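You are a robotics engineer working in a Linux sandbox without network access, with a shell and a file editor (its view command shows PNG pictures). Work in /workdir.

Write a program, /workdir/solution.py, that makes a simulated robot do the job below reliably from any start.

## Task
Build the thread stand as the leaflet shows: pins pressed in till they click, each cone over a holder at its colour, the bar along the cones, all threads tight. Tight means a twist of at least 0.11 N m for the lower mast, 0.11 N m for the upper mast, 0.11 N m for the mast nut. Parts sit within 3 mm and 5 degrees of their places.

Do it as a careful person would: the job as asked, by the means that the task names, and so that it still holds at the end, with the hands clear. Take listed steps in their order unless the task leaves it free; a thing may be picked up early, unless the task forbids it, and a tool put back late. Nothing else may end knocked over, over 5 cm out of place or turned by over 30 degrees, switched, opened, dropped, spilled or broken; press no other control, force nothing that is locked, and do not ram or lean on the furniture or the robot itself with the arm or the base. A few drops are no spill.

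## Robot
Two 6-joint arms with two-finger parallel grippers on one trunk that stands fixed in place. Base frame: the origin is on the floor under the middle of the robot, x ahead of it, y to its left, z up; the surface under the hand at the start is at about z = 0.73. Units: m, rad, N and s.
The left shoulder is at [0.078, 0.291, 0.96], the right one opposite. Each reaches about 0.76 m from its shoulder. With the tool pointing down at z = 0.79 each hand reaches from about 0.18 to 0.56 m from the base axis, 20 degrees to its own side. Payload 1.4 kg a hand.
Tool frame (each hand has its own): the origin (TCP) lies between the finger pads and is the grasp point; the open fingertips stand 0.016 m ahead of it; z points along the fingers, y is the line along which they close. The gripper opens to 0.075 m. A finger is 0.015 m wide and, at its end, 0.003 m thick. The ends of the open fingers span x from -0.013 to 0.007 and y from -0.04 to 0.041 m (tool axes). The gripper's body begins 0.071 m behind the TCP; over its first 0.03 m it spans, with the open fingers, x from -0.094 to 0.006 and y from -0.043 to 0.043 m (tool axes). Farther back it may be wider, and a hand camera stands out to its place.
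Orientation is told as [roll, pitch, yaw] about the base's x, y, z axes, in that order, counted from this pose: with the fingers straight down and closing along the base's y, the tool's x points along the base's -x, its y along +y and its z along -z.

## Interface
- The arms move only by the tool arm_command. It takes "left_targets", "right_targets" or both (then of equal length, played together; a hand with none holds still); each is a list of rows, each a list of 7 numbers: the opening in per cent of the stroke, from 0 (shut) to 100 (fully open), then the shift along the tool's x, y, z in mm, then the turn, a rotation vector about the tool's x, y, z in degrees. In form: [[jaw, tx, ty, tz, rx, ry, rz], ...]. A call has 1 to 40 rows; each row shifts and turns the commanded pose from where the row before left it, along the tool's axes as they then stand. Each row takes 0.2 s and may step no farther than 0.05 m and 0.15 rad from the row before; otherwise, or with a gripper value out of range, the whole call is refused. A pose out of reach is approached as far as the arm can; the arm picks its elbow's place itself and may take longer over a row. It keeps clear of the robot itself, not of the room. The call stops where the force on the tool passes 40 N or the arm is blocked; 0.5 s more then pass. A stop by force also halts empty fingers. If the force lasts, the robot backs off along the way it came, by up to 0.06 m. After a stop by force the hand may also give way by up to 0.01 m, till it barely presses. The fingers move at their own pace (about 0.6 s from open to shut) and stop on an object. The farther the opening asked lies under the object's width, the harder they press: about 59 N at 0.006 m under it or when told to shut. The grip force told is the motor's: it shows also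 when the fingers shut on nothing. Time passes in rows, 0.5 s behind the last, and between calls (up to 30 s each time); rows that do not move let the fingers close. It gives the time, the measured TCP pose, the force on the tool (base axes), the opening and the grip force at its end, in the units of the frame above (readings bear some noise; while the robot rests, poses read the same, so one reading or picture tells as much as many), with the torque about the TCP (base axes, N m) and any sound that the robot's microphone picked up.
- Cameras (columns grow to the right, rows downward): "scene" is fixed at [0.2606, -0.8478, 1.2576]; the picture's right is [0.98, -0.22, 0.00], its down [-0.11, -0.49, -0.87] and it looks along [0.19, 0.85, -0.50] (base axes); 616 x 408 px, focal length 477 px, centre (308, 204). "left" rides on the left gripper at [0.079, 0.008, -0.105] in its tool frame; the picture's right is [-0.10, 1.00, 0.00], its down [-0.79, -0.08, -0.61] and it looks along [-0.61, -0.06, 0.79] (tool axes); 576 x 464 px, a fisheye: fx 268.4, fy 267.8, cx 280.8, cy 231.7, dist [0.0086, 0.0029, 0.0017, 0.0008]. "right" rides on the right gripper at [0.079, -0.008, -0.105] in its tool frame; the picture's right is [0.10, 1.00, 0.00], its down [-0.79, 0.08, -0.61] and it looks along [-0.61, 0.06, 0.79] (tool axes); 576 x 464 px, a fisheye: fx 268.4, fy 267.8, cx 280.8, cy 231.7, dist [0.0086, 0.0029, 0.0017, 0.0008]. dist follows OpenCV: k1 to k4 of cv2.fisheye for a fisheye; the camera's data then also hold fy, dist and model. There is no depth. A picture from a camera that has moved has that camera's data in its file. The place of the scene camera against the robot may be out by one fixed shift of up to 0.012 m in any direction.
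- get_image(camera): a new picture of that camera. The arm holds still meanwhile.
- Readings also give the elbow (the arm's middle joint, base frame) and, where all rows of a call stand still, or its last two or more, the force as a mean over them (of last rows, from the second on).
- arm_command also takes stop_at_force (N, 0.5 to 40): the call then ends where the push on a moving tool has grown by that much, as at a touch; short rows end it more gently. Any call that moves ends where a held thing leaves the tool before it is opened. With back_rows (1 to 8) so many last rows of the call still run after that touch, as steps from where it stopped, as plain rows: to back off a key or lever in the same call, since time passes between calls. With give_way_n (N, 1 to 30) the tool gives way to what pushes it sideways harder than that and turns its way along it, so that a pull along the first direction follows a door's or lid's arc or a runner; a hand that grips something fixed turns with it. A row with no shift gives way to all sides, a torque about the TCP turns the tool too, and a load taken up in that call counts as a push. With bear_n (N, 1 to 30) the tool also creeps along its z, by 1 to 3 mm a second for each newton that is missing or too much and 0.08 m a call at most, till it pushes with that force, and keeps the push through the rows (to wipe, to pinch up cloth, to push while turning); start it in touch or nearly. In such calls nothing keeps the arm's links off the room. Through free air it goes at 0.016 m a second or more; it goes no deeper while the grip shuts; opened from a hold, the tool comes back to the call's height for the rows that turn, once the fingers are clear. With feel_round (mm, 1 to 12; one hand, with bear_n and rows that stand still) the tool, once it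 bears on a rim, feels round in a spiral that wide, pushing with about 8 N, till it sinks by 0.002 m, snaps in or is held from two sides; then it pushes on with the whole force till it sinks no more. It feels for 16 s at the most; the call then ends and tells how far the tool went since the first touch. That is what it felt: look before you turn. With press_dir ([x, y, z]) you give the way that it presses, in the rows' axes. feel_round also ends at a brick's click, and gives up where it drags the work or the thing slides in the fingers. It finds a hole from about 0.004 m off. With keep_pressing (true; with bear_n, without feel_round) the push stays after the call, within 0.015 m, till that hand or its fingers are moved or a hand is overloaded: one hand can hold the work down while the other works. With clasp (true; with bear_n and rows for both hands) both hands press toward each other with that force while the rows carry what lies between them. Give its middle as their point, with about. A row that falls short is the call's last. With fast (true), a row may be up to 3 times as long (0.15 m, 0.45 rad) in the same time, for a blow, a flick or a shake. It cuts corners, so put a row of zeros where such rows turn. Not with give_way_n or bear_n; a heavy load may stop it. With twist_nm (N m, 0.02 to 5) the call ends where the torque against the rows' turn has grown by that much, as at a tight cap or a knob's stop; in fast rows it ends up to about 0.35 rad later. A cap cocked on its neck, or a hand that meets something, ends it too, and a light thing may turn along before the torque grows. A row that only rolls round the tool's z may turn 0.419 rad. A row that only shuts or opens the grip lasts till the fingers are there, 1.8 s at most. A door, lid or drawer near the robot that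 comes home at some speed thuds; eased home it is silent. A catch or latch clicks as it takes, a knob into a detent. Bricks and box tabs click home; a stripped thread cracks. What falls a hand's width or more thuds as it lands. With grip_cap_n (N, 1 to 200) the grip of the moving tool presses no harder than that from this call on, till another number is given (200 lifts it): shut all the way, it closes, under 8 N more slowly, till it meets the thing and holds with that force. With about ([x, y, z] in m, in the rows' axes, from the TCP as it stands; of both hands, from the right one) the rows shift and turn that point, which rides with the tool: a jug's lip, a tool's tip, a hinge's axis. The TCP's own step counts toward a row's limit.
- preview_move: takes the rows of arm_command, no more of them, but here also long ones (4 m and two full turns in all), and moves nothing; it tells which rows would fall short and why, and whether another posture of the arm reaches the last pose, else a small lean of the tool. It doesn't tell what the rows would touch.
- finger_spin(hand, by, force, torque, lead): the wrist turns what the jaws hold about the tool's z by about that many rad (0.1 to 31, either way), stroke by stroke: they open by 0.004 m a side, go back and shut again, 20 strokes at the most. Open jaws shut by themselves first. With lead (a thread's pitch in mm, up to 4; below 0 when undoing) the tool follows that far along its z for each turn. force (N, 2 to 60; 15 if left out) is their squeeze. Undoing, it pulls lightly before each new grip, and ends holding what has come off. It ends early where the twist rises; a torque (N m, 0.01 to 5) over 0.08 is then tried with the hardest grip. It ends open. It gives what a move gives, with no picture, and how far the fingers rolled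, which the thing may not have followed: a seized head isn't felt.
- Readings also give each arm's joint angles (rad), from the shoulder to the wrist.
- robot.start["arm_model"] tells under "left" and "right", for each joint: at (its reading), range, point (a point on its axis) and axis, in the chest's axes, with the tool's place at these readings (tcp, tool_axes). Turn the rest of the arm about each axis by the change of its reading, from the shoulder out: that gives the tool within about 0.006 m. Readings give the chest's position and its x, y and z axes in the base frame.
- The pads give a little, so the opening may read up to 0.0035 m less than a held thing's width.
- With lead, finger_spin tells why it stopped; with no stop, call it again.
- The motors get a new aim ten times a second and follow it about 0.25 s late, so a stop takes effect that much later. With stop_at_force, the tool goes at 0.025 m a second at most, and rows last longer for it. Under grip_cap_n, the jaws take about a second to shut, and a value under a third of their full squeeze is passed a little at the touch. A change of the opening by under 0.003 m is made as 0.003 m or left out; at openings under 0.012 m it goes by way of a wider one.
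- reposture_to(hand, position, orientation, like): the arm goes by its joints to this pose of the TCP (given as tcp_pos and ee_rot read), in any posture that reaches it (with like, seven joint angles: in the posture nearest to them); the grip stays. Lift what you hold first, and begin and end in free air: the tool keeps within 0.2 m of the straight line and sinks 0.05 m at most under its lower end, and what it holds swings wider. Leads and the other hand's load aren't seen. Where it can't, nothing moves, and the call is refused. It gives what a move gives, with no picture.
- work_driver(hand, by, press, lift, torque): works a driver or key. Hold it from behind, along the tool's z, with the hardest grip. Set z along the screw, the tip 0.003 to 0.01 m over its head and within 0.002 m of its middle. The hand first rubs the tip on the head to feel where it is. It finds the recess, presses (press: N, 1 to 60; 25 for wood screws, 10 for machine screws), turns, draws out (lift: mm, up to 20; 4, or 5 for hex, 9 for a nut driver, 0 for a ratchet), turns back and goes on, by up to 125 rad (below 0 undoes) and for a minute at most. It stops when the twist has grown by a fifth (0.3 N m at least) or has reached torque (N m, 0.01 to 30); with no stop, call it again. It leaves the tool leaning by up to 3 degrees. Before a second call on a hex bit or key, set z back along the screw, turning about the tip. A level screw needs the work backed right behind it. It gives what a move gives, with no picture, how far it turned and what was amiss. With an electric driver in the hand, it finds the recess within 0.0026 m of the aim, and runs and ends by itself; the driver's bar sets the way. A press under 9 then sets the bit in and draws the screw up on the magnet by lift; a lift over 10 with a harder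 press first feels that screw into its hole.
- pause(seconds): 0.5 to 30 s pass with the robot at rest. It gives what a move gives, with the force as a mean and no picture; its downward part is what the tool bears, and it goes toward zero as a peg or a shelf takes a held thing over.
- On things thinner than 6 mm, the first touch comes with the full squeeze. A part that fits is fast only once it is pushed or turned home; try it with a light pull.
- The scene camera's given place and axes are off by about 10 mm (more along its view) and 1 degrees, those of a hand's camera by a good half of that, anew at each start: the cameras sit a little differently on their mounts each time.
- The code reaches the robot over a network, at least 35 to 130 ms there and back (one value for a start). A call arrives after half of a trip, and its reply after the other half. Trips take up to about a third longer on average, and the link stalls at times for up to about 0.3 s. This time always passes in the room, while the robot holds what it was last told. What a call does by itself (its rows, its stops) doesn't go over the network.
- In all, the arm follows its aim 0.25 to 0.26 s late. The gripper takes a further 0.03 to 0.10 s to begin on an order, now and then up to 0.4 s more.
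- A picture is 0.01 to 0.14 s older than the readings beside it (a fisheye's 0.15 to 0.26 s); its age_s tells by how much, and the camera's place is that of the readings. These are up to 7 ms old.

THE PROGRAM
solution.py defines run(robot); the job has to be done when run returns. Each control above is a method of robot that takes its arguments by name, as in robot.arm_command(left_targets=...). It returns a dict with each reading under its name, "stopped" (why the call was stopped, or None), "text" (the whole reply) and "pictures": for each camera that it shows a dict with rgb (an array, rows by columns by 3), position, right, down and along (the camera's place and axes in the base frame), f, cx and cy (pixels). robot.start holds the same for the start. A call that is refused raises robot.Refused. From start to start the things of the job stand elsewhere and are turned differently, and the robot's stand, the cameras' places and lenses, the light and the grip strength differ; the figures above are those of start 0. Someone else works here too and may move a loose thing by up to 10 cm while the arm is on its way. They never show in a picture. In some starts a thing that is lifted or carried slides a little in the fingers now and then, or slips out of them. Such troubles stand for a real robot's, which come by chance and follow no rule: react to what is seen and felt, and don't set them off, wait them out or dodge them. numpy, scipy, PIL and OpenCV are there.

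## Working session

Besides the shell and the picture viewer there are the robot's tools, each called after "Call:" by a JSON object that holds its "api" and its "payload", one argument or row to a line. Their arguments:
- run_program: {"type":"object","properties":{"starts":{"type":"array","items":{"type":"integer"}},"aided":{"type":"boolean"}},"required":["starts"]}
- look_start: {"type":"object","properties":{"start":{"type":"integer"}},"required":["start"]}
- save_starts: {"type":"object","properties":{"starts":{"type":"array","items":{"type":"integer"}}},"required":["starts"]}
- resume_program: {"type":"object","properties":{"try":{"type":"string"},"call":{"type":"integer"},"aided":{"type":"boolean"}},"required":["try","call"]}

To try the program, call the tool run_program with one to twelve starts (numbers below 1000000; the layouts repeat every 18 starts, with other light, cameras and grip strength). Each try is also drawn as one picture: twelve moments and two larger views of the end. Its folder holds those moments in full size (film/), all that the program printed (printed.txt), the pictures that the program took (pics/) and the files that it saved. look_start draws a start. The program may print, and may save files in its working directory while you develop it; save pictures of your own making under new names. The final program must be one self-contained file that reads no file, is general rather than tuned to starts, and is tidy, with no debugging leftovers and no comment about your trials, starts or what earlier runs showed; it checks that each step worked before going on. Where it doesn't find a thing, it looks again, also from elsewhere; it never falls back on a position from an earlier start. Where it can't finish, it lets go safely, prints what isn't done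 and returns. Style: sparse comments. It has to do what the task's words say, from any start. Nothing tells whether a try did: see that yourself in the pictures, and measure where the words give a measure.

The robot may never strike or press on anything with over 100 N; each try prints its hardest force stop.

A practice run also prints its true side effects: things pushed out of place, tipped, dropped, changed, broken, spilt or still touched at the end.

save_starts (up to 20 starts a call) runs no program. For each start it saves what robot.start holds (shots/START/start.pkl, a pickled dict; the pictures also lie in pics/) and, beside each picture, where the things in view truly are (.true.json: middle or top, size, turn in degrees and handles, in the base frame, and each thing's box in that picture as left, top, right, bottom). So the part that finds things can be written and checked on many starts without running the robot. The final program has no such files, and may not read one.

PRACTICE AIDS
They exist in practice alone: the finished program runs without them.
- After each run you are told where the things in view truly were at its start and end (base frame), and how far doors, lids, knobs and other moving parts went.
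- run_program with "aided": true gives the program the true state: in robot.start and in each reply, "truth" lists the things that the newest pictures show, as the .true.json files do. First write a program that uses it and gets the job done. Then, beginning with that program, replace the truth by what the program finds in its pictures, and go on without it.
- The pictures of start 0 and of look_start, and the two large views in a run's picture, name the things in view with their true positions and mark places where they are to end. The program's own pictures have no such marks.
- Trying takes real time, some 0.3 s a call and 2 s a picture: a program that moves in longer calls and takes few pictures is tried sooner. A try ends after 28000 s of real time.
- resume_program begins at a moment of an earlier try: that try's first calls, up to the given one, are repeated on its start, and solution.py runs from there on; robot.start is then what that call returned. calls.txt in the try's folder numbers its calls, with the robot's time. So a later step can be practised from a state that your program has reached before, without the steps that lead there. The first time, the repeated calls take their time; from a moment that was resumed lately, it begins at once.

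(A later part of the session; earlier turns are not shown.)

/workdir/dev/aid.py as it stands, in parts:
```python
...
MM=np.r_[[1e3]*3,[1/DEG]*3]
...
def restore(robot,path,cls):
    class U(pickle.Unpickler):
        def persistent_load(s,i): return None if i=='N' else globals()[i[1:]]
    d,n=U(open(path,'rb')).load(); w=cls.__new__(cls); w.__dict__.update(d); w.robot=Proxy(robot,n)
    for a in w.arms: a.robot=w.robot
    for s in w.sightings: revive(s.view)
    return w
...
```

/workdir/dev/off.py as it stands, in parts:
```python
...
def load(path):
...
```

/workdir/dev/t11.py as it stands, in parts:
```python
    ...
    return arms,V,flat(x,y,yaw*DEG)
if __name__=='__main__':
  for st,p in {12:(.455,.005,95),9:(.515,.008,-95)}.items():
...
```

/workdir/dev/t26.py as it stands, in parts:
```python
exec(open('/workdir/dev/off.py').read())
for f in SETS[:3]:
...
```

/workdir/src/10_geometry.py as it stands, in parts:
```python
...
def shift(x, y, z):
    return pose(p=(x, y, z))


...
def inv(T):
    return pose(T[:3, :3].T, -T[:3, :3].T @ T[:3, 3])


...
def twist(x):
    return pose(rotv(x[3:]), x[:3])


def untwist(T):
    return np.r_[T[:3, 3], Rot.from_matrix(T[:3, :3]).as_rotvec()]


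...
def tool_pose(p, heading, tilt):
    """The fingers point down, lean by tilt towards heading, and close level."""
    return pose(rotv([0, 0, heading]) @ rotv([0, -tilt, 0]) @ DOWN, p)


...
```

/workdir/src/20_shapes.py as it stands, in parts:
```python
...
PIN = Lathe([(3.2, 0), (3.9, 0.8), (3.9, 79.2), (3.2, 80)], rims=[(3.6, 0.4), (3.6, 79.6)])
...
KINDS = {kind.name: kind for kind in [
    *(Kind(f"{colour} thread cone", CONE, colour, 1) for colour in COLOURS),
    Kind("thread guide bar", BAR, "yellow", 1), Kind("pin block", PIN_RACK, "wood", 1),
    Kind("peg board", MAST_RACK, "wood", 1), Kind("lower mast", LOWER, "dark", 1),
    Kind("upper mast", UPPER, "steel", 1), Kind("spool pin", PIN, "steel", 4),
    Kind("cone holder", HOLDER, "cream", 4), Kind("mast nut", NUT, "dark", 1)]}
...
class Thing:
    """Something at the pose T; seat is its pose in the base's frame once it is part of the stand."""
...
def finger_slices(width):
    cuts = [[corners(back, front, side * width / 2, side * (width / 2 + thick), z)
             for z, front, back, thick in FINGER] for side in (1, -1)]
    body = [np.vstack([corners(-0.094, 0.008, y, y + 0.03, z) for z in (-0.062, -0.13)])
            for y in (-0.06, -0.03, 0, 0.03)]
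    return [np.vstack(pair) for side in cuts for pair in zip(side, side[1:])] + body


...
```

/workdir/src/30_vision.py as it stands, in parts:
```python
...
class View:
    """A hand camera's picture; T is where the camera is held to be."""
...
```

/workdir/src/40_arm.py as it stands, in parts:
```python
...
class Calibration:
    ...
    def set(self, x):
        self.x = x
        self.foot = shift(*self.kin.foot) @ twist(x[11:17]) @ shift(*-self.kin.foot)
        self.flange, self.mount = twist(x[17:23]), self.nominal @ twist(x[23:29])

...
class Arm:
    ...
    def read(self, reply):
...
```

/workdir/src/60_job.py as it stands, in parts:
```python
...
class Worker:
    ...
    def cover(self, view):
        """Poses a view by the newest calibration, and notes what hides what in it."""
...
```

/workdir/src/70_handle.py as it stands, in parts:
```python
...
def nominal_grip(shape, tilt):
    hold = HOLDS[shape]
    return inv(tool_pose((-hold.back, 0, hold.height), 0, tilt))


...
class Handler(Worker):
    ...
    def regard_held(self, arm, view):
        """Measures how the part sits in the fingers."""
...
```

View /workdir/runs/028_start48/film.png

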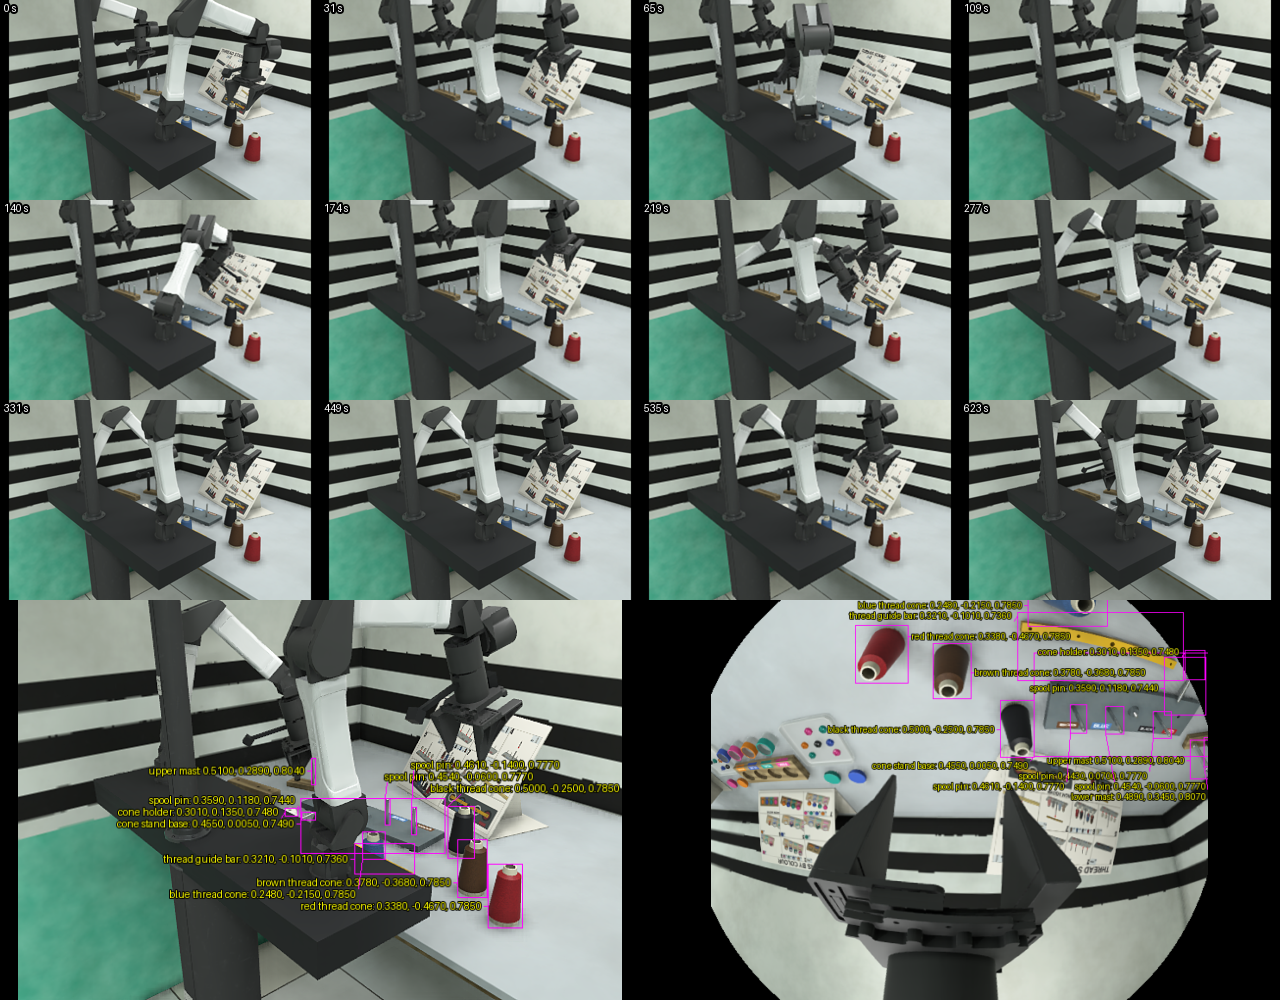

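```bash
cd /workdir; ls runs/028_start48/o | head -40 | tr '\n' ' '; python3 - <<'E'
import cv2, numpy as np
ims=[cv2.imread(f'runs/028_start48/o/{n}_held.jpg') for n in ('158','181','217','345')]
print(ims[0].shape)
out=np.hstack([cv2.resize(i[300:620,440:700],None,fx=1.5,fy=1.5,interpolation=cv2.INTER_CUBIC) for i in ims])
cv2.imwrite('/tmp/a.png',out)
E
sed -n 176,196p runs/028_start48/log.txt | cut -c1-250; grep -n "held" runs/028_start37/printed.txt | cut -c1-150
```

```text
105_sight.jpg 111_held.jpg 111_sight.jpg 125_left.jpg 127_sight.jpg 133_held.jpg 133_sight.jpg 150_left.jpg 152_sight.jpg 158_held.jpg 158_sight.jpg 172_left.jpg 174_sight.jpg 181_held.jpg 181_sight.jpg 217_held.jpg 217_sight.jpg 253_held.jpg 253_sight.jpg 287_held.jpg 287_sight.jpg 312_held.jpg 312_sight.jpg 345_held.jpg 345_sight.jpg 363_held.jpg 368_sight.jpg (928, 1152, 3)
#176 arm_command {'left_targets': 4} 
#177 arm_command {'left_targets': 2} 
#178 arm_command {'left_targets': 4} 
#179 arm_command {'left_targets': 7} 
#180 arm_command {'left_targets': 19} 
#181 get_image {'camera': 'left'} 
#182 arm_command {'left_targets': 4} 
#183 arm_command {'left_targets': 4} 
#184 arm_command {'left_targets': 2} 
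#185 arm_command {'left_targets': 2} 
#186 arm_command {'left_targets': 2} 
#187 arm_command {'left_targets': 4} 
#188 arm_command {'left_targets': 4} 
#189 arm_command {'left_targets': 4} 
#190 arm_command {'left_targets': 4} 
#191 arm_command {'left_targets': 4} 
#192 arm_command {'left_targets': 4} 
#193 arm_command {'left_targets': 4} 
#194 arm_command {'left_targets': 4} 
#195 arm_command {'left_targets': 4} 
#196 get_image {'camera': 'scene'} 
11:  #71 held blue thread cone [ 0.12 -0.32  0.27 -0.03 -0.43  0.  ] score 0.57 n 150 share 0.86 ([0.317, -0.301], 0.758, -150.0, 1)
41:  #129 held thread guide bar [ 1.93  0.12 -1.59  0.04 -0.64 -0.16] score 0.77 n 81 share 0.39 ([0.571, -0.129], 0.755, -135.0, 1)
53:  #185 held spool pin [ 1.05  0.2   0.57  0.05 -0.35 -0.  ] score 0.86 n 39 share 0.59 ([0.382, -0.207], 0.765, -45.0, 0)
66:  #225 held spool pin [ 1.08  0.09  0.54  0.03 -0.36 -0.  ] score 0.79 n 38 share 0.54 ([0.416, -0.134], 0.765, -45.0, 0)
77:  #246 held spool pin [ 1.24  0.15  0.44  0.02 -0.38 -0.  ] score 0.94 n 38 share 0.54 ([0.474, -0.018], 0.766, -38.0, 0)
90:  #274 held spool pin [ 1.04  0.09  0.39 -0.01 -0.34 -0.  ] score 0.88 n 38 share 0.54 ([0.507, 0.052], 0.767, -35.0, 1)
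103:  #306 held lower mast [ 0.76  0.7   0.07  0.12 -0.4  -0.  ] score 0.77 n 87 share 0.77 ([0.443, -0.074], 0.779, -23.0, 1)
117:  #372 held upper mast [-1.21  0.71  3.16  0.08  0.28  0.  ] score 0.75 n 67 share 0.68 ([0.446, -0.074], 0.891, -14.0, 2)
131:  #441 held cone holder [-0.56 -0.2   0.36  0.   -0.01  0.  ] score 0.62 n 69 share 0.79 ([0.381, -0.209], 0.833, -29.0, 0)
142:  #462 held cone holder [-1.5   0.06  0.81  0.02 -0.17  0.  ] score 0.73 n 70 share 0.80 ([0.419, -0.138], 0.835, -70.0, 0)
153:  #486 held cone holder [-0.31  0.16  0.66  0.01  0.11  0.01] score 0.64 n 69 share 0.79 ([0.473, -0.016], 0.831, 118.0, 1)
164:  #512 held cone holder [0.76 0.15 0.36 0.01 0.03 0.  ] score 0.58 n 70 share 0.80 ([0.501, 0.054], 0.829, 148.0, 1)
175:  #533 held brown thread cone [-1.15 -0.51  0.85 -0.   -0.46 -0.  ] score 0.61 n 152 share 0.86 ([0.506, 0.053], 0.826, 95.0, 1)
184:  #551 held brown thread cone [ 0.35  0.15  1.29 -0.   -0.21 -0.  ] score 0.51 n 153 share 0.86 ([0.507, 0.054], 0.749, 95.0, 0)
194:  #569 held blue thread cone [-0.75  0.06  0.56  0.08 -0.11 -0.  ] score 0.50 n 154 share 0.87 ([0.474, -0.019], 0.831, -115.0, 0)
203:  #589 held blue thread cone [-0.64 -0.3   1.17 -0.02  0.15  0.  ] score 0.54 n 126 share 0.81 ([0.472, -0.017], 0.749, -115.0, 0)
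213:  #609 held black thread cone [-0.92 -0.4   0.78 -0.07  0.27  0.  ] score 0.62 n 153 share 0.87 ([0.416, -0.137], 0.83, -125.0, 1)
224:  #631 held red thread cone [ 0.17 -0.07  0.83  0.06 -0.37 -0.  ] score 0.51 n 152 share 0.86 ([0.38, -0.208], 0.829, 36.0, 1)
235:  #652 held thread guide bar [-0.61 -0.15 -0.48  0.    0.15 -0.14] score 0.63 n 83 share 0.40 ([0.414, -0.063], 0.994, -116.0, 1)
246:  #673 held mast nut [ 4.14 -0.09  0.93 -0.    3.1  -0.  ] score 0.74 n 26 share 0.47 
```

View /tmp/a.png

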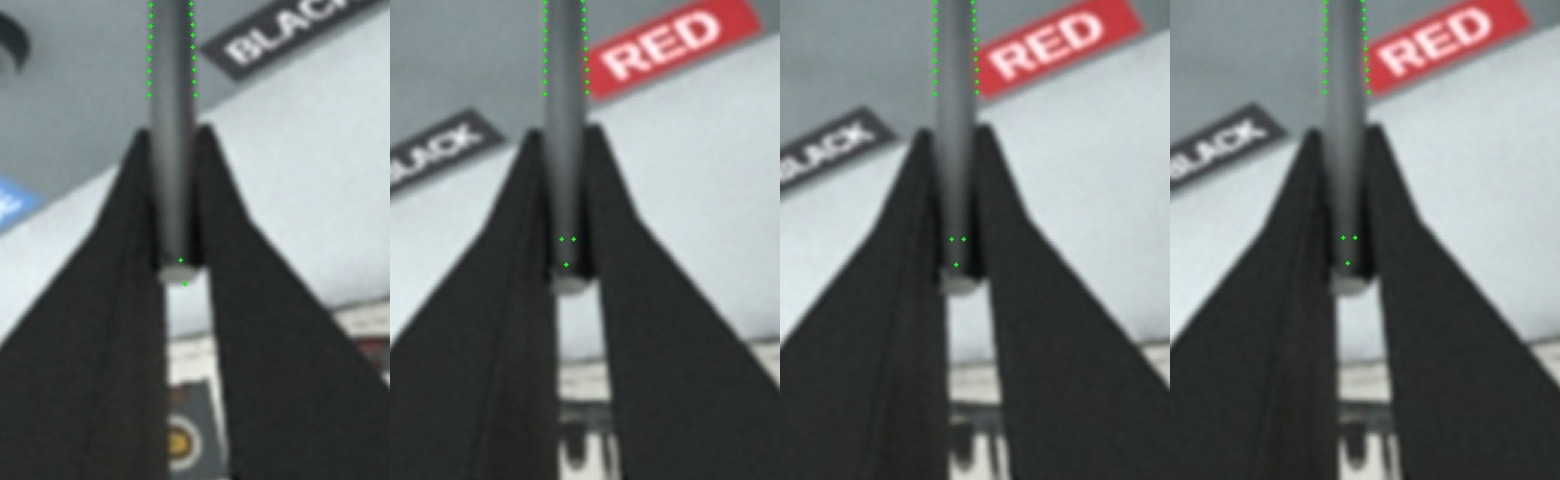

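```bash
cd /workdir; ls runs/028_start37/pics | head -6; ls runs/028_start37/pics | wc -l; sed -n 180,187p runs/028_start37/calls.txt | cut -c1-200; cat dev/off.py; grep -v "^    " runs/028_start37/printed.txt | cut -c1-200 | sed -n 1,60p
```

```text
000_left.json
000_left.png
000_right.json
000_right.png
000_scene.json
000_scene.png
226
180 307.5 s arm_command
181 308.5 s arm_command
182 310.1 s arm_command
183 312.1 s arm_command
184 317.4 s arm_command
185 317.4 s get_image
186 319.0 s arm_command
187 320.4 s arm_command
import glob,sys,time
for p in sorted(glob.glob('/workdir/src/*.py'))+['/workdir/dev/aid.py']: exec(compile(open(p).read(),p,'exec'))
SETS=sorted(glob.glob('/workdir/runs/0*/data.pk'))
def load(path):
    d=undump(path); w=d['w']; w.things=[]; G=w.base.T@inv(d['B0'])
    for v in d["sv"]+d["cv"]: revive(v); v.hands=[h+(None,None) if len(h)==4 else h for h in v.hands]; w.cover(v)
    T=truth_things(d['truth'])
    for t in d['truth']:
        if t['name']=='mast nut': T.append(Thing('mast nut',NUT,flat(*t['centre'][:2])))
    P=np.array([t.p for t in T if t.shape is PIN]); e=P[P[:,1].argmax()]-P[P[:,1].argmin()]
    T.append(Thing('pin rack',PIN_RACK,flat(*P.mean(0)[:2],math.atan2(e[1],e[0]))))
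    P=np.array([t.p for t in T if t.shape in(LOWER,UPPER)]); e=P[1]-P[0]
    T.append(Thing('mast rack',MAST_RACK,flat(*P.mean(0)[:2],math.atan2(e[1],e[0]))))
    for t in T: t.T=G@t.T
    d['things']=T; return d
  #18 base l0.74/0.47 l0.81/0.46 l0.80/0.44 l0.78/0.51 r0.59/0.36 r0.89/0.45 r0.87/0.44 r0.75/0.46
  #44 misfits [1.25 0.89 0.5  1.8  0.87 0.84 0.63 2.02 0.41 1.36 0.32 1.54 0.77 0.3  0.33 0.4  0.36 0.93 0.26]
  #62 base found 0.87 [-0.47  1.03  0.02 -0.03  0.   -0.05]

MARK bearings t=0 checkpoint bearings call 62 real 69 cpu 19
  #62 site [ 0.43 -0.07  0.73] ['blue thread cone', 'thread guide bar']
  #62 aside blue thread cone 1.82 1 (array([ 0.33, -0.3 ,  0.73]), 0.0, 'right')
  #64 sight blue thread cone [-0.89  0.92  0.99  0.03 -0.11  0.01] score 0.71 n 172 share 1.00 ([0.336, -0.23], 0.73, -135.0, 0)
  #68 gripped 44.90 56.00 [-0.18 -0.    0.11 -0.32  0.14 -0.25]
  #71 held blue thread cone [ 0.12 -0.32  0.27 -0.03 -0.43  0.  ] score 0.57 n 150 share 0.86 ([0.317, -0.301], 0.758, -150.0, 1)
  #76 sight blue thread cone [ 0.49  0.15  1.07 -0.09 -0.13  0.  ] score 0.73 n 172 share 1.00 ([0.319, -0.3], 0.73, -149.0, 0)
  #76 bar arms [np.float64(1.2877529724350167), np.float64(1.4435339460184524)] [np.float64(1.4947249070337287), np.float64(1.4435339460184524)]
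  #78 sight thread guide bar [ 0.27  1.69  0.61  0.05 -0.07  0.15] score 0.77 n 185 share 0.88 ([0.415, -0.163], 0.73, -87.0, 0)
  #81 gripped 16.90 56.20 [-0.36  0.12  0.52 -0.08  0.13 -0.23]
  #85 sight cone stand base [ 0.67 -2.32  0.58 -0.11 -0.12  0.19] score 0.85 n 254 share 0.80 ([0.573, -0.108], 0.73, -111.0, 0)
  #94 pull 7.2 [-3.55 -0.53  0.  ] 2.46 [15.  -7.8 -7.3] 0.01
  #95 pull 8.2 [-7.59  0.7   0.  ] 2.33 [ 9.2 -3.2 -6.7] 0.01
  #96 pull 9.1 [-13.74   2.82   0.  ] 2.55 [12.9 -6.1 -7.1] 0.01
  #97 pull 10.0 [-19.37   4.42   0.  ] 2.57 [12.4 -4.3 -7.1] 0.01
  #98 pull 10.8 [-25.82   6.03   0.  ] 2.77 [14.7 -5.6 -7.8] 0.01
  #99 pull 11.5 [-34.37   8.43   0.  ] 3.00 [14.2 -5.3 -8.5] 0.01
  #100 pull 12.0 [-44.09  10.69   0.  ] 2.99 [14.  -4.8 -7.5] 0.01
  #101 pull 12.5 [-53.66  12.86   0.  ] 3.02 [14.3 -4.5 -7.9] 0.01
  #102 pull 12.8 [-65.23  15.43   0.  ] 2.93 [12.7 -3.1 -7. ] 0.01
  #103 pull 13.4 [-70.52  17.51   0.  ] 2.80 [11.3 -4.3 -7.1] 0.01
  #106 sight cone stand base [-3.05  1.81  0.71 -0.12 -0.07 -0.71] score 0.87 n 245 share 0.78 ([0.505, -0.088], 0.73, -112.0, 0)
  #108 sight cone stand base [-0.19  0.04 -0.07 -0.28 -0.03 -0.1 ] score 0.92 n 264 share 0.84 ([0.505, -0.088], 0.73, -112.0, 0)
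  #114 pull 6.9 [-5.99  1.2   0.  ] 5.87 [ 8.5 -3.1 -2.8] 0.01
  #115 pull 8.3 [-7.22  1.35  0.  ] 5.96 [18.3 -9.4 -3.9] 0.01
  #116 pull 9.7 [-7.49  1.57  0.  ] 5.78 [15.2 -6.  -5.2] 0.01
  #117 pull 10.8 [-11.37   2.21   0.  ] 5.91 [13.2 -2.5 -4.7] 0.01
  #118 pull 11.7 [-17.57   3.28   0.  ] 6.14 [14.9 -4.9 -5.1] 0.01
  #119 pull 12.2 [-27.03   5.43   0.  ] 6.52 [19.3 -8.5 -5.5] 0.01
  #120 pull 12.6 [-38.6   8.3   0. ] 6.28 [15.8 -4.2 -5.9] 0.01
  #121 pull 12.8 [-50.58  10.57   0.  ] 6.41 [15.4 -4.5 -5.9] 0.01
  #122 pull 13.2 [-62.05  12.97   0.  ] 6.28 [12.4 -1.  -4.8] 0.01
  #123 pull 13.3 [-75.52  15.86   0.  ] 6.29 [16.  -3.9 -3.9] 0.01
  #126 sight cone stand base [-0.71  8.23  0.82 -0.18 -0.06 -3.52] score 0.91 n 280 share 0.89 ([0.437, -0.074], 0.73, -116.0, 0)
  #126 aside thread guide bar 1.01 15 (array([ 0.57, -0.12,  0.73]), 0.7853981633974483, 'right')
  #129 held thread guide bar [ 1.93  0.12 -1.59  0.04 -0.64 -0.16] score 0.77 n 81 share 0.39 ([0.571, -0.129], 0.755, -135.0, 1)
  #134 sight thread guide bar [-1.13 -0.53  0.62  0.07 -0.11  0.26] score 0.75 n 185 share 0.88 ([0.572, -0.127], 0.73, -135.0, 0)

MARK drawn t=0 checkpoint drawn call 134 real 144 cpu 23
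  #156 misfits [1.34 1.14 0.34 2.34 0.59 1.08 0.79 2.   0.41 1.31 0.46 1.19 1.4  0.15 0.52 0.66 0.19 0.86 0.5  0.59 0.36 0.61 0.78 4.43 0.59 0.71 0.11 1.6  0.58]
  #174 base found 0.86 [-0.8   1.48 -0.83 -0.03  0.01 -0.04]

MARK s0 spool pin t=0 checkpoint s0 call 174 real 190 cpu 34
  #174 plan 1.69 ('left', 'spool pin', 0.6200000000000001, np.float64(-0.30095320333511005))
  #177 sight spool pin [-0.87  0.72  0.05  0.    0.01 -0.01] score 0.70 n 60 share 0.86 ([0.453, 0.175], 0.736, -5.0, 0)
  #182 gripped 6.70 56.20 [-0.39  0.16  0.92  0.09  0.08 -0.13]
  #185 held spool pin [ 1.05  0.2   0.57  0.05 -0.35 -0.  ] score 0.86 n 39 share 0.59 ([0.382, -0.207], 0.765, -45.0, 0)
  #185 sight cone stand base [ 0.38 -2.15 -0.58 -0.11 -0.02  0.16] score 0.93 n 116 share 0.37 ([0.437, -0.074], 0.73, -116.0, 0)
  #194 peck 0 [0. 0.] [0.14 0.37] -1.44 6.60
  #203 peck 1 [-1.5 -0.5] [-0.61  1.17] -0.98 7.40
  #211 peck 2 [ 2.  -0.5] [-1.06 -0.09] -3.59 2.80
  #212 press 9 [-0.65  1.69 10.16] [ 5.2 -8.6  8.1]
  #213 press 12 [-1.4   3.33  3.99] [-3.4  5.1  9.9]
  #216 left 0.93 [-0.69 -0.88 -0.13  0.02  0.02  0.01] spool pin [ 0.58 -2.8  -0.14 -0.06 -0.08  0.08] score 0.74 n 56 share 0.80 ([0.38, -0.207], 0.737, -45.0, 0)

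MARK s1 spool pin t=0 checkpoint s1 call 216 real 235 cpu 34
```

```bash
cd /workdir; grep -v "^    " runs/028_start37/printed.txt | cut -c1-200 | sed -n 60,225p | grep -v "^$\|gripped\|press\|sight"
```

```text
MARK s1 spool pin t=0 checkpoint s1 call 216 real 235 cpu 34
  #216 plan 1.75 ('left', 'spool pin', 0.4999999999999999, np.float64(-0.19560825291578882))
  #225 held spool pin [ 1.08  0.09  0.54  0.03 -0.36 -0.  ] score 0.79 n 38 share 0.54 ([0.416, -0.134], 0.765, -45.0, 0)
  #233 peck 0 [0. 0.] [-0.24 -0.02] -3.63 2.30
  #238 left 0.86 [-0.41  0.14 -0.03  0.01  0.01  0.  ] spool pin [ 1.23 -1.55  0.28 -0.05 -0.12  0.03] score 0.68 n 58 share 0.83 ([0.415, -0.135], 0.737, -45.0, 0)
MARK s2 spool pin t=0 checkpoint s2 call 238 real 262 cpu 35
  #238 plan 1.82 ('left', 'spool pin', 0.3500000000000001, np.float64(-0.08669841266133416))
  #246 held spool pin [ 1.24  0.15  0.44  0.02 -0.38 -0.  ] score 0.94 n 38 share 0.54 ([0.474, -0.018], 0.766, -38.0, 0)
  #253 peck 0 [0. 0.] [1.51 0.7 ] -0.83 6.70
  #260 peck 1 [-1.  0.] [-0.23 -0.02] -4.52 4.60
  #266 left 0.86 [-0.51 -0.79 -0.08  0.01 -0.01  0.01] spool pin [ 1.18 -2.05  0.41 -0.08 -0.09 -0.06] score 0.86 n 60 share 0.87 ([0.471, -0.018], 0.737, -38.0, 0)
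MARK s3 spool pin t=0 checkpoint s3 call 266 real 286 cpu 35
  #266 plan 1.82 ('left', 'spool pin', 0.3500000000000001, np.float64(0.0202155795519311))
  #274 held spool pin [ 1.04  0.09  0.39 -0.01 -0.34 -0.  ] score 0.88 n 38 share 0.54 ([0.507, 0.052], 0.767, -35.0, 1)
  #282 peck 0 [0. 0.] [2.13 0.27] -0.75 6.50
  #291 peck 1 [-1.  0.] [-0.54  0.75] -4.54 4.00
  #297 left 0.83 [-0.45  0.03 -0.02  0.01  0.03  0.  ] spool pin [ 0.61 -0.6   0.02  0.   -0.02  0.06] score 0.78 n 60 share 0.86 ([0.506, 0.054], 0.737, -35.0, 0)
MARK s4 lower mast t=0 checkpoint s4 call 297 real 315 cpu 36
  #297 plan 1.58 ('left', 'lower mast', 0.74, np.float64(-0.1356925287737343))
  #306 held lower mast [ 0.76  0.7   0.07  0.12 -0.4  -0.  ] score 0.77 n 87 share 0.77 ([0.443, -0.074], 0.779, -23.0, 1)
  #314 peck 0 [0. 0.] [-0.86  0.25] -5.38 1.30
  #315 on thread 2.64
  #316 stroke 1.19 0.19 True [-0.12  0.13  0.05] [-8.6  3.8 -0.4] [ 1.44 -0.78  0.13]
  #320 stroke 2.40 0.57 True [ 0.06 -0.04  0.07] [-4.9  2.2  1. ] [ 1.24 -1.56 -0.42]
  #348 stroke 1.04 3.02 False [ 0.09 -0.03 -0.18] [-1.2  3.3 -0.4] [ 3.72 -3.56 -7.18]
  #354 stroke 0.10 3.03 False [ 0.03 -0.08 -0.24] [-2.3  2.4 -0.1] [ 1.15 -1.64 -1.34]
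  #359 left 0.84 [-0.48 -1.06  0.16  0.02  0.02  0.01] lower mast [-0.62 -2.86  0.53  0.03 -0.07  0.31] score 0.78 n 113 share 1.00 ([0.443, -0.077], 0.757, -21.0, 0)
MARK s5 upper mast t=0 checkpoint s5 call 359 real 407 cpu 38
  #359 plan 1.57 ('left', 'upper mast', 0.8599999999999999, np.float64(-0.2226709262341487))
  #372 held upper mast [-1.21  0.71  3.16  0.08  0.28  0.  ] score 0.75 n 67 share 0.68 ([0.446, -0.074], 0.891, -14.0, 2)
  #380 peck 0 [0. 0.] [-5.31 -0.24] -6.54 0.60
  #381 on thread 4.73
  #382 stroke 1.08 0.17 True [0.21 0.1  0.08] [-8.9  3.4 -0.4] [ 4.94 -0.47  0.73]
  #388 stroke 2.20 0.52 True [0.2  0.32 0.04] [-9.7  4.1  0.8] [ 3.65 -6.84 10.92]
  #423 stroke 0.41 3.02 False [ 0.23  0.04 -0.1 ] [-2.1  4.9  0.3] [ 3.18 -4.04  1.71]
  #427 stroke 0.05 3.03 False [ 0.16 -0.22 -0.28] [-3.6  7.2  0.2] [-0.88 -3.18 -3.7 ]
  #432 left 0.75 [-0.76 -0.14  0.18 -0.    0.02 -0.  ] upper mast [ 0.43 -1.93  0.09 -0.01 -0.04 -0.13] score 0.67 n 111 share 1.00 ([0.443, -0.076], 0.867, -13.0, 0)
MARK s6 cone holder t=0 checkpoint s6 call 432 real 508 cpu 39
  #432 plan 1.82 ('right', 'cone holder', 0.3500000000000001, np.float64(0.9122154271033298))
  #441 held cone holder [-0.56 -0.2   0.36  0.   -0.01  0.  ] score 0.62 n 69 share 0.79 ([0.381, -0.209], 0.833, -29.0, 0)
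  #446 peck 0 [0. 0.] [-2.24 -0.13] -4.56 1.60
  #448 down [-1.14 -0.19  0.81] [-0.8  0.6  2.7]
  #448 down [-1.14 -0.19  0.81] [-0.8  0.6  2.7]
  #451 left 0.72 [ 0.46 -0.58 -0.03 -0.01 -0.    0.  ] cone holder [ 0.84 -1.56  0.88  0.02  0.16  0.13] score 0.57 n 69 share 0.79 ([0.379, -0.207], 0.749, -29.0, 0)
MARK s7 cone holder t=0 checkpoint s7 call 451 real 528 cpu 40
  #451 plan 1.51 ('right', 'cone holder', 0.74, np.float64(0.4467739246028317))
  #462 held cone holder [-1.5   0.06  0.81  0.02 -0.17  0.  ] score 0.73 n 70 share 0.80 ([0.419, -0.138], 0.835, -70.0, 0)
  #467 peck 0 [0. 0.] [-1.9   0.91] -5.07 2.40
  #469 down [-0.28 -2.18  1.  ] [-0.3  0.   3.1]
  #469 down [-0.28 -2.18  1.  ] [-0.3  0.   3.1]
  #472 left 0.70 [-0.46 -0.38  0.06 -0.01 -0.01  0.02] cone holder [ 0.59 -2.42  0.34 -0.13  0.16  0.23] score 0.50 n 64 share 0.74 ([0.414, -0.135], 0.749, -70.0, 0)
MARK s8 cone holder t=0 checkpoint s8 call 472 real 571 cpu 42
  #472 plan 1.53 ('left', 'cone holder', 0.6200000000000001, np.float64(0.27464693536699863))
  #486 held cone holder [-0.31  0.16  0.66  0.01  0.11  0.01] score 0.64 n 69 share 0.79 ([0.473, -0.016], 0.831, 118.0, 1)
  #494 peck 0 [0. 0.] [-2.11 -1.55] -7.13 0.90
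  #496 down [-0.58  1.39  1.01] [-2.4  2.   2.6]
  #496 down [-0.58  1.39  1.01] [-2.4  2.   2.6]
  #499 left 0.69 [ 0.31 -0.61 -0.01 -0.02  0.01 -0.03] cone holder [ 0.78 -1.9   0.62 -0.16 -0.22 -0.15] score 0.52 n 64 share 0.74 ([0.471, -0.017], 0.749, 117.0, 0)
MARK s9 cone holder t=0 checkpoint s9 call 499 real 617 cpu 44
  #499 plan 1.82 ('left', 'cone holder', 0.3500000000000001, np.float64(0.024152489737829914))
  #512 held cone holder [0.76 0.15 0.36 0.01 0.03 0.  ] score 0.58 n 70 share 0.80 ([0.501, 0.054], 0.829, 148.0, 1)
  #518 peck 0 [0. 0.] [-0.91  0.38] -5.33 2.00
  #520 down [-0.43 -0.09  1.  ] [-0.1  0.2  2. ]
  #520 down [-0.43 -0.09  1.  ] [-0.1  0.2  2. ]
  #523 left 0.62 [-0.53 -0.04  0.01 -0.01  0.01 -0.  ] cone holder [ 0.12 -1.12  1.08  0.02 -0.15 -0.03] score 0.56 n 75 share 0.86 ([0.506, 0.055], 0.749, 149.0, 0)
MARK s10 brown thread cone t=0 checkpoint s10 call 523 real 655 cpu 44
  #523 plan 1.69 ('right', 'brown thread cone', 0.6200000000000001, np.float64(-0.4101349214412144))
  #533 held brown thread cone [-1.15 -0.51  0.85 -0.   -0.46 -0.  ] score 0.61 n 152 share 0.86 ([0.506, 0.053], 0.826, 95.0, 1)
  #536 peck 0 [0. 0.] [-0.23  0.49] -4.51 0.70
  #540 down [-0.53 -0.05  0.09] [0.8 0.7 2.6]
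  #540 down [-0.53 -0.05  0.09] [0.8 0.7 2.6]
  #543 left 0.91 [-0.85  2.02  0.2   0.    0.05 -0.01] brown thread cone [-0.54 -0.47  0.33 -0.05  0.07  0.19] score 0.61 n 167 share 0.97 ([0.508, 0.054], 0.749, 95.0, 0)
  #543 plan 1.75 ('left', 'brown thread cone', 0.3500000000000001, np.float64(-0.4968332892451168))
  #551 held brown thread cone [ 0.35  0.15  1.29 -0.   -0.21 -0.  ] score 0.51 n 153 share 0.86 ([0.507, 0.054], 0.749, 95.0, 0)
  #557 down [ 0.99 -0.43 -0.52] [-1.8  1.1  2.3]
  #557 down [ 0.99 -0.43 -0.52] [-1.8  1.1  2.3]
  #560 left 0.72 [-0.67  1.43  0.31 -0.01 -0.05 -0.03] brown thread cone [ 0.01  0.59  0.31  0.09 -0.07  0.09] score 0.65 n 173 share 1.00 ([0.507, 0.054], 0.749, 95.0, 0)
MARK s11 blue thread cone t=0 checkpoint s11 call 560 real 707 cpu 46
  #560 plan 1.51 ('right', 'blue thread cone', 0.3500000000000001, np.float64(-0.003659597901473029))
  #569 held blue thread cone [-0.75  0.06  0.56  0.08 -0.11 -0.  ] score 0.50 n 154 share 0.87 ([0.474, -0.019], 0.831, -115.0, 0)
  #572 peck 0 [0. 0.] [-0.05 -0.37] -4.29 0.20
  #578 down [ 0.93  0.33 -0.5 ] [-1.2 -0.3  2.4]
  #578 down [ 0.93  0.33 -0.5 ] [-1.2 -0.3  2.4]
  #581 left 0.69 [-1.69  0.83  0.25 -0.04  0.01  0.02] blue thread cone [-0.72 -0.92  1.12  0.08  0.11  0.07] score 0.57 n 169 share 0.99 ([0.472, -0.017], 0.749, -115.0, 0)
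  #581 plan 1.39 ('left', 'blue thread cone', 0.74, np.float64(-1.4339479733398268))
  #589 held blue thread cone [-0.64 -0.3   1.17 -0.02  0.15  0.  ] score 0.54 n 126 share 0.81 ([0.472, -0.017], 0.749, -115.0, 0)
  #595 down [-0.39  0.31  1.01] [-1.8  0.8  5.3]
  #595 down [-0.39  0.31  1.01] [-1.8  0.8  5.3]
  #598 left 0.65 [0.12 0.19 0.2  0.02 0.   0.01] blue thread cone [ 1.4  -1.41  1.37  0.11 -0.1  -0.13] score 0.62 n 172 share 0.97 ([0.471, -0.019], 0.749, -115.0, 0)
MARK s12 black thread cone t=0 checkpoint s12 call 598 real 761 cpu 49
  #598 plan 1.61 ('right', 'black thread cone', 0.6200000000000001, np.float64(-0.22679243313741992))
  #609 held black thread cone [-0.92 -0.4   0.78 -0.07  0.27  0.  ] score 0.62 n 153 share 0.87 ([0.416, -0.137], 0.83, -125.0, 1)
  #613 peck 0 [0. 0.] [-4.56  3.41] -5.92 0.10
  #619 down [-2.05 -1.3   0.09] [1.8 0.9 1.7]
  #619 down [-2.05 -1.3   0.09] [1.8 0.9 1.7]
  #622 left 0.79 [ 1.26  0.08 -0.15 -0.04  0.03  0.01] black thread cone [ 1.61 -1.93  0.04 -0.    0.07  0.27] score 0.65 n 171 share 0.98 ([0.414, -0.137], 0.749, -124.0, 0)
MARK s13 red thread cone t=0 checkpoint s13 call 622 real 789 cpu 50
  #622 plan 1.82 ('right', 'red thread cone', 0.3500000000000001, np.float64(-0.4482349376121272))
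  #631 held red thread cone [ 0.17 -0.07  0.83  0.06 -0.37 -0.  ] score 0.51 n 152 share 0.86 ([0.38, -0.208], 0.829, 36.0, 1)
  #634 peck 0 [0. 0.] [0.   0.41] -3.22 1.40
  #638 down [-0.11  0.16  0.85] [ 0.8 -0.7  2.8]
```

```bash
cd /workdir; ls runs/028_start37/pics | sed -n 7,14p; cat runs/028_start37/pics/*185*.json 2>/dev/null | head -c 600; ls runs/028_start37/pics | grep -c png; grep -c get_image runs/028_start37/calls.txt
```

```text
003_left.json
003_left.png
006_left.json
006_left.png
008_left.json
008_left.png
010_left.json
010_left.png
{"position": [0.2183, -0.5011, 0.9407], "right": [-0.9311, 0.3574, -0.0736], "down": [0.0342, 0.2862, 0.9575], "along": [0.3632, 0.8891, -0.2787], "f": 268.4, "cx": 280.8, "cy": 231.7, "fy": 267.8, "dist": [0.0086, 0.0029, 0.0017, 0.0008], "model": "fisheye", "age_s": 0.183}113
110
```

```bash
cd /workdir; ls runs/028_start37/pics | grep png | tr '\n' ' '; echo; grep get_image runs/028_start37/calls.txt | cut -d' ' -f1 | tr '\n' ' '
```

```text
000_left.png 000_right.png 000_scene.png 003_left.png 006_left.png 008_left.png 010_left.png 014_right.png 016_right.png 019_right.png 021_right.png 025_left.png 028_left.png 030_left.png 033_left.png 035_left.png 038_left.png 042_right.png 044_right.png 047_right.png 050_right.png 052_right.png 055_right.png 059_left.png 061_left.png 063_left.png 066_left.png 069_right.png 072_right.png 074_right.png 076_right.png 079_right.png 087_right.png 093_right.png 096_right.png 104_left.png 128_left.png 131_left.png 151_left.png 155_right.png 160_right.png 164_left.png 166_left.png 168_left.png 170_left.png 173_left.png 176_right.png 178_right.png 181_right.png 183_right.png 185_right.png 188_left.png 191_left.png 193_left.png 195_left.png 198_right.png 200_right.png 202_right.png 205_right.png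 208_left.png 217_left.png 250_left.png 253_left.png 260_left.png 274_left.png 276_left.png 283_left.png 304_left.png 306_left.png 313_left.png 337_left.png 339_left.png 347_left.png 404_left.png 406_left.png 418_left.png 482_left.png 485_right.png 491_right.png 501_right.png 504_right.png 513_right.png 523_right.png 526_left.png 538_left.png 551_left.png 553_left.png 565_left.png 576_left.png 579_right.png 587_right.png 597_right.png 600_left.png 605_left.png 614_left.png 617_right.png 624_right.png 636_right.png 639_left.png 644_left.png 654_left.png 657_right.png 665_right.png 678_right.png 680_right.png 687_right.png 698_right.png 700_right.png 709_right.png 722_right.png 724_right.png 731_right.png 820_right.png 
3 5 7 9 12 14 16 18 21 23 25 27 29 31 34 36 38 40 42 44 47 49 51 53 56 58 60 62 64 71 76 78 85 106 108 126 129 134 137 139 141 143 145 148 150 152 154 156 159 161 163 165 168 170 172 174 177 185 216 218 225 238 240 246 266 268 274 297 299 306 359 361 372 432 435 441 451 453 462 472 475 486 499 501 512 523 526 533 543 546 551 560 563 569 581 584 589 598 601 609 622 624 631 641 643 652 665 667 673 759 
```

```bash
cd /workdir; cat > dev/held.py <<'E'
exec(open('/workdir/dev/off.py').read())
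import re,json
from PIL import Image
def picture(run,call):
    calls=[int(l.split()[0]) for l in open(run+'/calls.txt') if 'get_image' in l]
    files=[f for f in sorted(glob.glob(run+'/pics/*.png'),key=lambda f:int(os.path.basename(f).split('_')[0])) if not os.path.basename(f).startswith('000')]
    f=files[calls.index(call)]; d=json.load(open(f[:-3]+'json')); d['rgb']=np.array(Image.open(f).convert('RGB'))
    return f.split('_')[-1][:-4],d
def held_cases(run):
    class R: start={}; Refused=None
    w=restore(R,run+'/s0.ck',Builder); tilt=None; out=[]
    for l in open(run+'/printed.txt'):
        m=re.match(r"  #\d+ plan \S+ \('(\w+)', '([\w ]+)', ([\d.]+)",l)
        if m: tilt=float(m[3])
        m=re.match(r"  #\d+ gripped (\S+)",l)
        if m: width=float(m[1])/1000
        m=re.match(r"  #(\d+) held ([\w ]+) \[",l)
        if m and tilt:
            side,d=picture(run,int(m[1])); v=View(d); arm=getattr(w,side); shape=KINDS[m[2]].shape
            T=tool_pose((0.4,0,0.9),0,tilt); v.T=T@arm.cal.mount; v.cover('hand',T,finger_slices(width))
            out.append((int(m[1]),v,T,Thing(m[2],shape,T@nominal_grip(shape,tilt)),tilt))
    return out
class FakeArm:
    def __init__(s,T,thing,grip): s.T,s.held,s.grip=T,thing,grip
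if __name__=='__main__':
    def dev_fit(*a): pass
    H=Handler.__new__(Handler)
    for run in sys.argv[1:]:
        seen=set()
        for call,v,T,thing,tilt in held_cases(run):
            if (thing.name,tilt) in seen and thing.shape is not PIN: continue
            seen.add((thing.name,tilt))
            g0=inv(T)@thing.T; a=FakeArm(T,thing,g0); H.regard_held(a,v); g1=a.grip
            s='%d %-12s %.2f first %s |'%(call,thing.name[:12],tilt,(untwist(inv(g0)@g1)*MM)[[0,2,4]].round(1))
            for dz,pitch in ((.002,0),(.004,0),(.008,0),(0,.06),(0,-.06),(.004,.1),(.004,-.15)):
                a=FakeArm(T,thing,twist([0,0,0,0,pitch,0])@g1@shift(0,0,dz)); H.regard_held(a,v)
                s+=' %s'%(untwist(inv(g1)@a.grip)*MM)[[0,2,4]].round().astype(int)
            print(s,flush=True)
E
python3 dev/held.py runs/028_start37 runs/028_start48
```

```text
185 spool pin    0.62 first [ 1.   0.5 -0.3] | [-1  1  0] [-1  1  0] [-1  1  0] [0 0 1] [ 1  0 -2] [-2  2  4] [ 3 -2 -5]
225 spool pin    0.50 first [ 4.2 -1.7 -1.8] | [0 0 0] [0 0 0] [-1  1  0] [ 1 -1  1] [ 2 -2 -3] [-2  2  2] [ 9  5 -8]
246 spool pin    0.35 first [ 0.5 -0.2 -0.2] | [-1  1  0] [0 0 0] [-2  3  2] [ 1 -1  1] [ 4  0 -3] [-2  3  4] [ 2 -2 -4]
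274 spool pin    0.35 first [ 0.6  0.2 -0.2] | [-1  2  0] [0 1 0] [-3  4  1] [ 0 -1  0] [ 2 -3 -3] [-3  4  4] [-1  2 -3]
306 lower mast   0.74 first [ 0.4 -0.8 -0.3] | [0 0 0] [ 0  1 -2] [ 0  0 -2] [ 0  0 -1] [ 0  0 -2] [-4  3  2] [ 0  1 -3]
372 upper mast   0.86 first [-0.6  0.5  0.1] | [-1  1  0] [0 5 0] [-1  6  0] [-2  6  1] [ 0  5 -2] [-3  6  3] [ 4  3 -7]
441 cone holder  0.35 first [-0.9  0.2  0.5] | [-1  0  0] [0 0 1] [0 0 1] [0 0 1] [0 0 1] [0 0 1] [ 0  0 -1]
462 cone holder  0.74 first [-1.2 -0.3 -0. ] | [0 0 0] [0 0 0] [0 0 0] [0 0 0] [0 0 0] [0 0 0] [0 0 0]
486 cone holder  0.62 first [ 8.   5.8 -0.7] | [0 0 0] [0 0 0] [0 0 0] [0 0 0] [0 0 0] [0 0 1] [0 0 0]
533 brown thread 0.62 first [-1.2  0.9  0.1] | [-1  1  0] [ 0  1 -1] [ 0  0 -1] [ 0  0 -1] [ 2  1 -3] [0 0 0] [ 0  1 -1]
551 brown thread 0.35 first [-0.3  0.6 -0.1] | [0 0 0] [ 0  1 -1] [ 0  0 -1] [ 0  0 -1] [ 0  0 -1] [ 1 -1  0] [ 0  1 -1]
569 blue thread  0.35 first [-0.6  0.5 -0.3] | [0 0 0] [ 0  1 -1] [ 0  1 -1] [-3 -1  3] [ 2  1 -2] [0 0 0] [ 1  1 -2]
589 blue thread  0.74 first [-0.8  1.6  0.3] | [1 2 0] [1 3 0] [-1 -3 -1] [-4  0  3] [ 1 -2 -3] [-2 -3  0] [ 2 -2 -4]
609 black thread 0.62 first [-1.1  0.4  0.1] | [0 0 0] [-1  1  0] [-1  0  1] [-1  0  1] [0 0 0] [-1  0  1] [0 0 0]
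631 red thread c 0.35 first [ 0.4  0.7 -0.6] | [-1  1  0] [-1  1  0] [-1  1  0] [-3 -1  2] [-1  1  0] [ 0  1 -1] [ 0  1 -2]
652 thread guide 0.35 first [-1.1 -1.3  0.4] | [-1  1  0] [-1  1  0] [-1  0  0] [0 0 0] [0 0 0] [-1  0  0] [ 2 -1 -1]
673 mast nut     0.50 first [5.3 0.7 3.3] | [0 0 0] [0 0 0] [0 0 0] [0 0 1] [0 0 0] [-1  0  1] [0 0 0]
111 spool pin    0.62 first [ 0.5  0.7 -0.1] | [0 0 0] [0 0 0] [-2  2  1] [0 0 1] [ 2 -1 -2] [-5  5  5] [ 3 -2 -6]
133 spool pin    0.35 first [ 0.6  0.4 -0.2] | [-1  1  0] [-1  1  0] [ 0  0 -2] [0 0 1] [ 2 -2 -2] [0 1 1] [ 1 -1 -3]
158 spool pin    0.35 first [ 0.2  0.  -0.1] | [-1  1  0] [0 0 0] [-3  4  2] [0 0 1] [ 2 -2 -2] [0 0 1] [ 1 -1 -3]
181 spool pin    0.35 first [ 8.5 -6.7 -2.4] | [ 1 -1  1] [ 1 -1  1] [-1  1  3] [ 1 -2  2] [ 4  0 -3] [-3  4  6] [ 3 -3 -3]
217 spool pin    0.35 first [ 7.2 -4.8 -0.5] | [ 1 -1  1] [ 1 -1  1] [-2  3  3] [ 1 -2  1] [ 4  0 -3] [-2  2  4] [ 9  5 -8]
253 spool pin    0.35 first [ 6.3 -3.8 -1.1] | [ 1 -1  1] [-1  1  4] [-2  3  3] [ 1 -2  1] [ 4  0 -3] [-1  1  4] [ 9  5 -8]
287 spool pin    0.35 first [ 5.8 -3.  -1.8] | [ 1 -2  1] [ 1 -1  1] [ 1 -2  1] [ 2 -2  2] [ 4  0 -3] [-1  1  5] [ 9  5 -8]
312 spool pin    0.35 first [ 5.6 -2.5 -2.2] | [ 1 -2  1] [ 1 -1  1] [0 0 5] [0 1 4] [ 4  0 -3] [-1  1  5] [ 9  5 -8]
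345 spool pin    0.35 first [ 6.1 -3.4 -1.5] | [0 0 0] [ 0 -1  1] [-1  2  4] [ 1 -2  1] [ 1 -1  1] [-1  1  4] [ 1 -1  0]
363 spool pin    0.35 first [ 3.8 -0.5 -3.1] | [-1  2  0] [ 0  1 -1] [-3  5  2] [-2  2  3] [ 1 -1 -2] [-2  3  3] [ 0  0 -4]
```

```bash
cd /workdir; python3 - <<'E'
import cv2, numpy as np
fs=[f'runs/028_start48/o/{n}_held.jpg' for n in ('158','181','217')]+[f'runs/028_start37/o/{n}_held.jpg' for n in ('185','225','306','372')]
out=np.hstack([cv2.resize(cv2.imread(f)[190:540,490:630],None,fx=1.6,fy=1.6,interpolation=cv2.INTER_CUBIC) for f in fs])
cv2.imwrite('/tmp/a.png',out)
E
```

```text
(no output)
```

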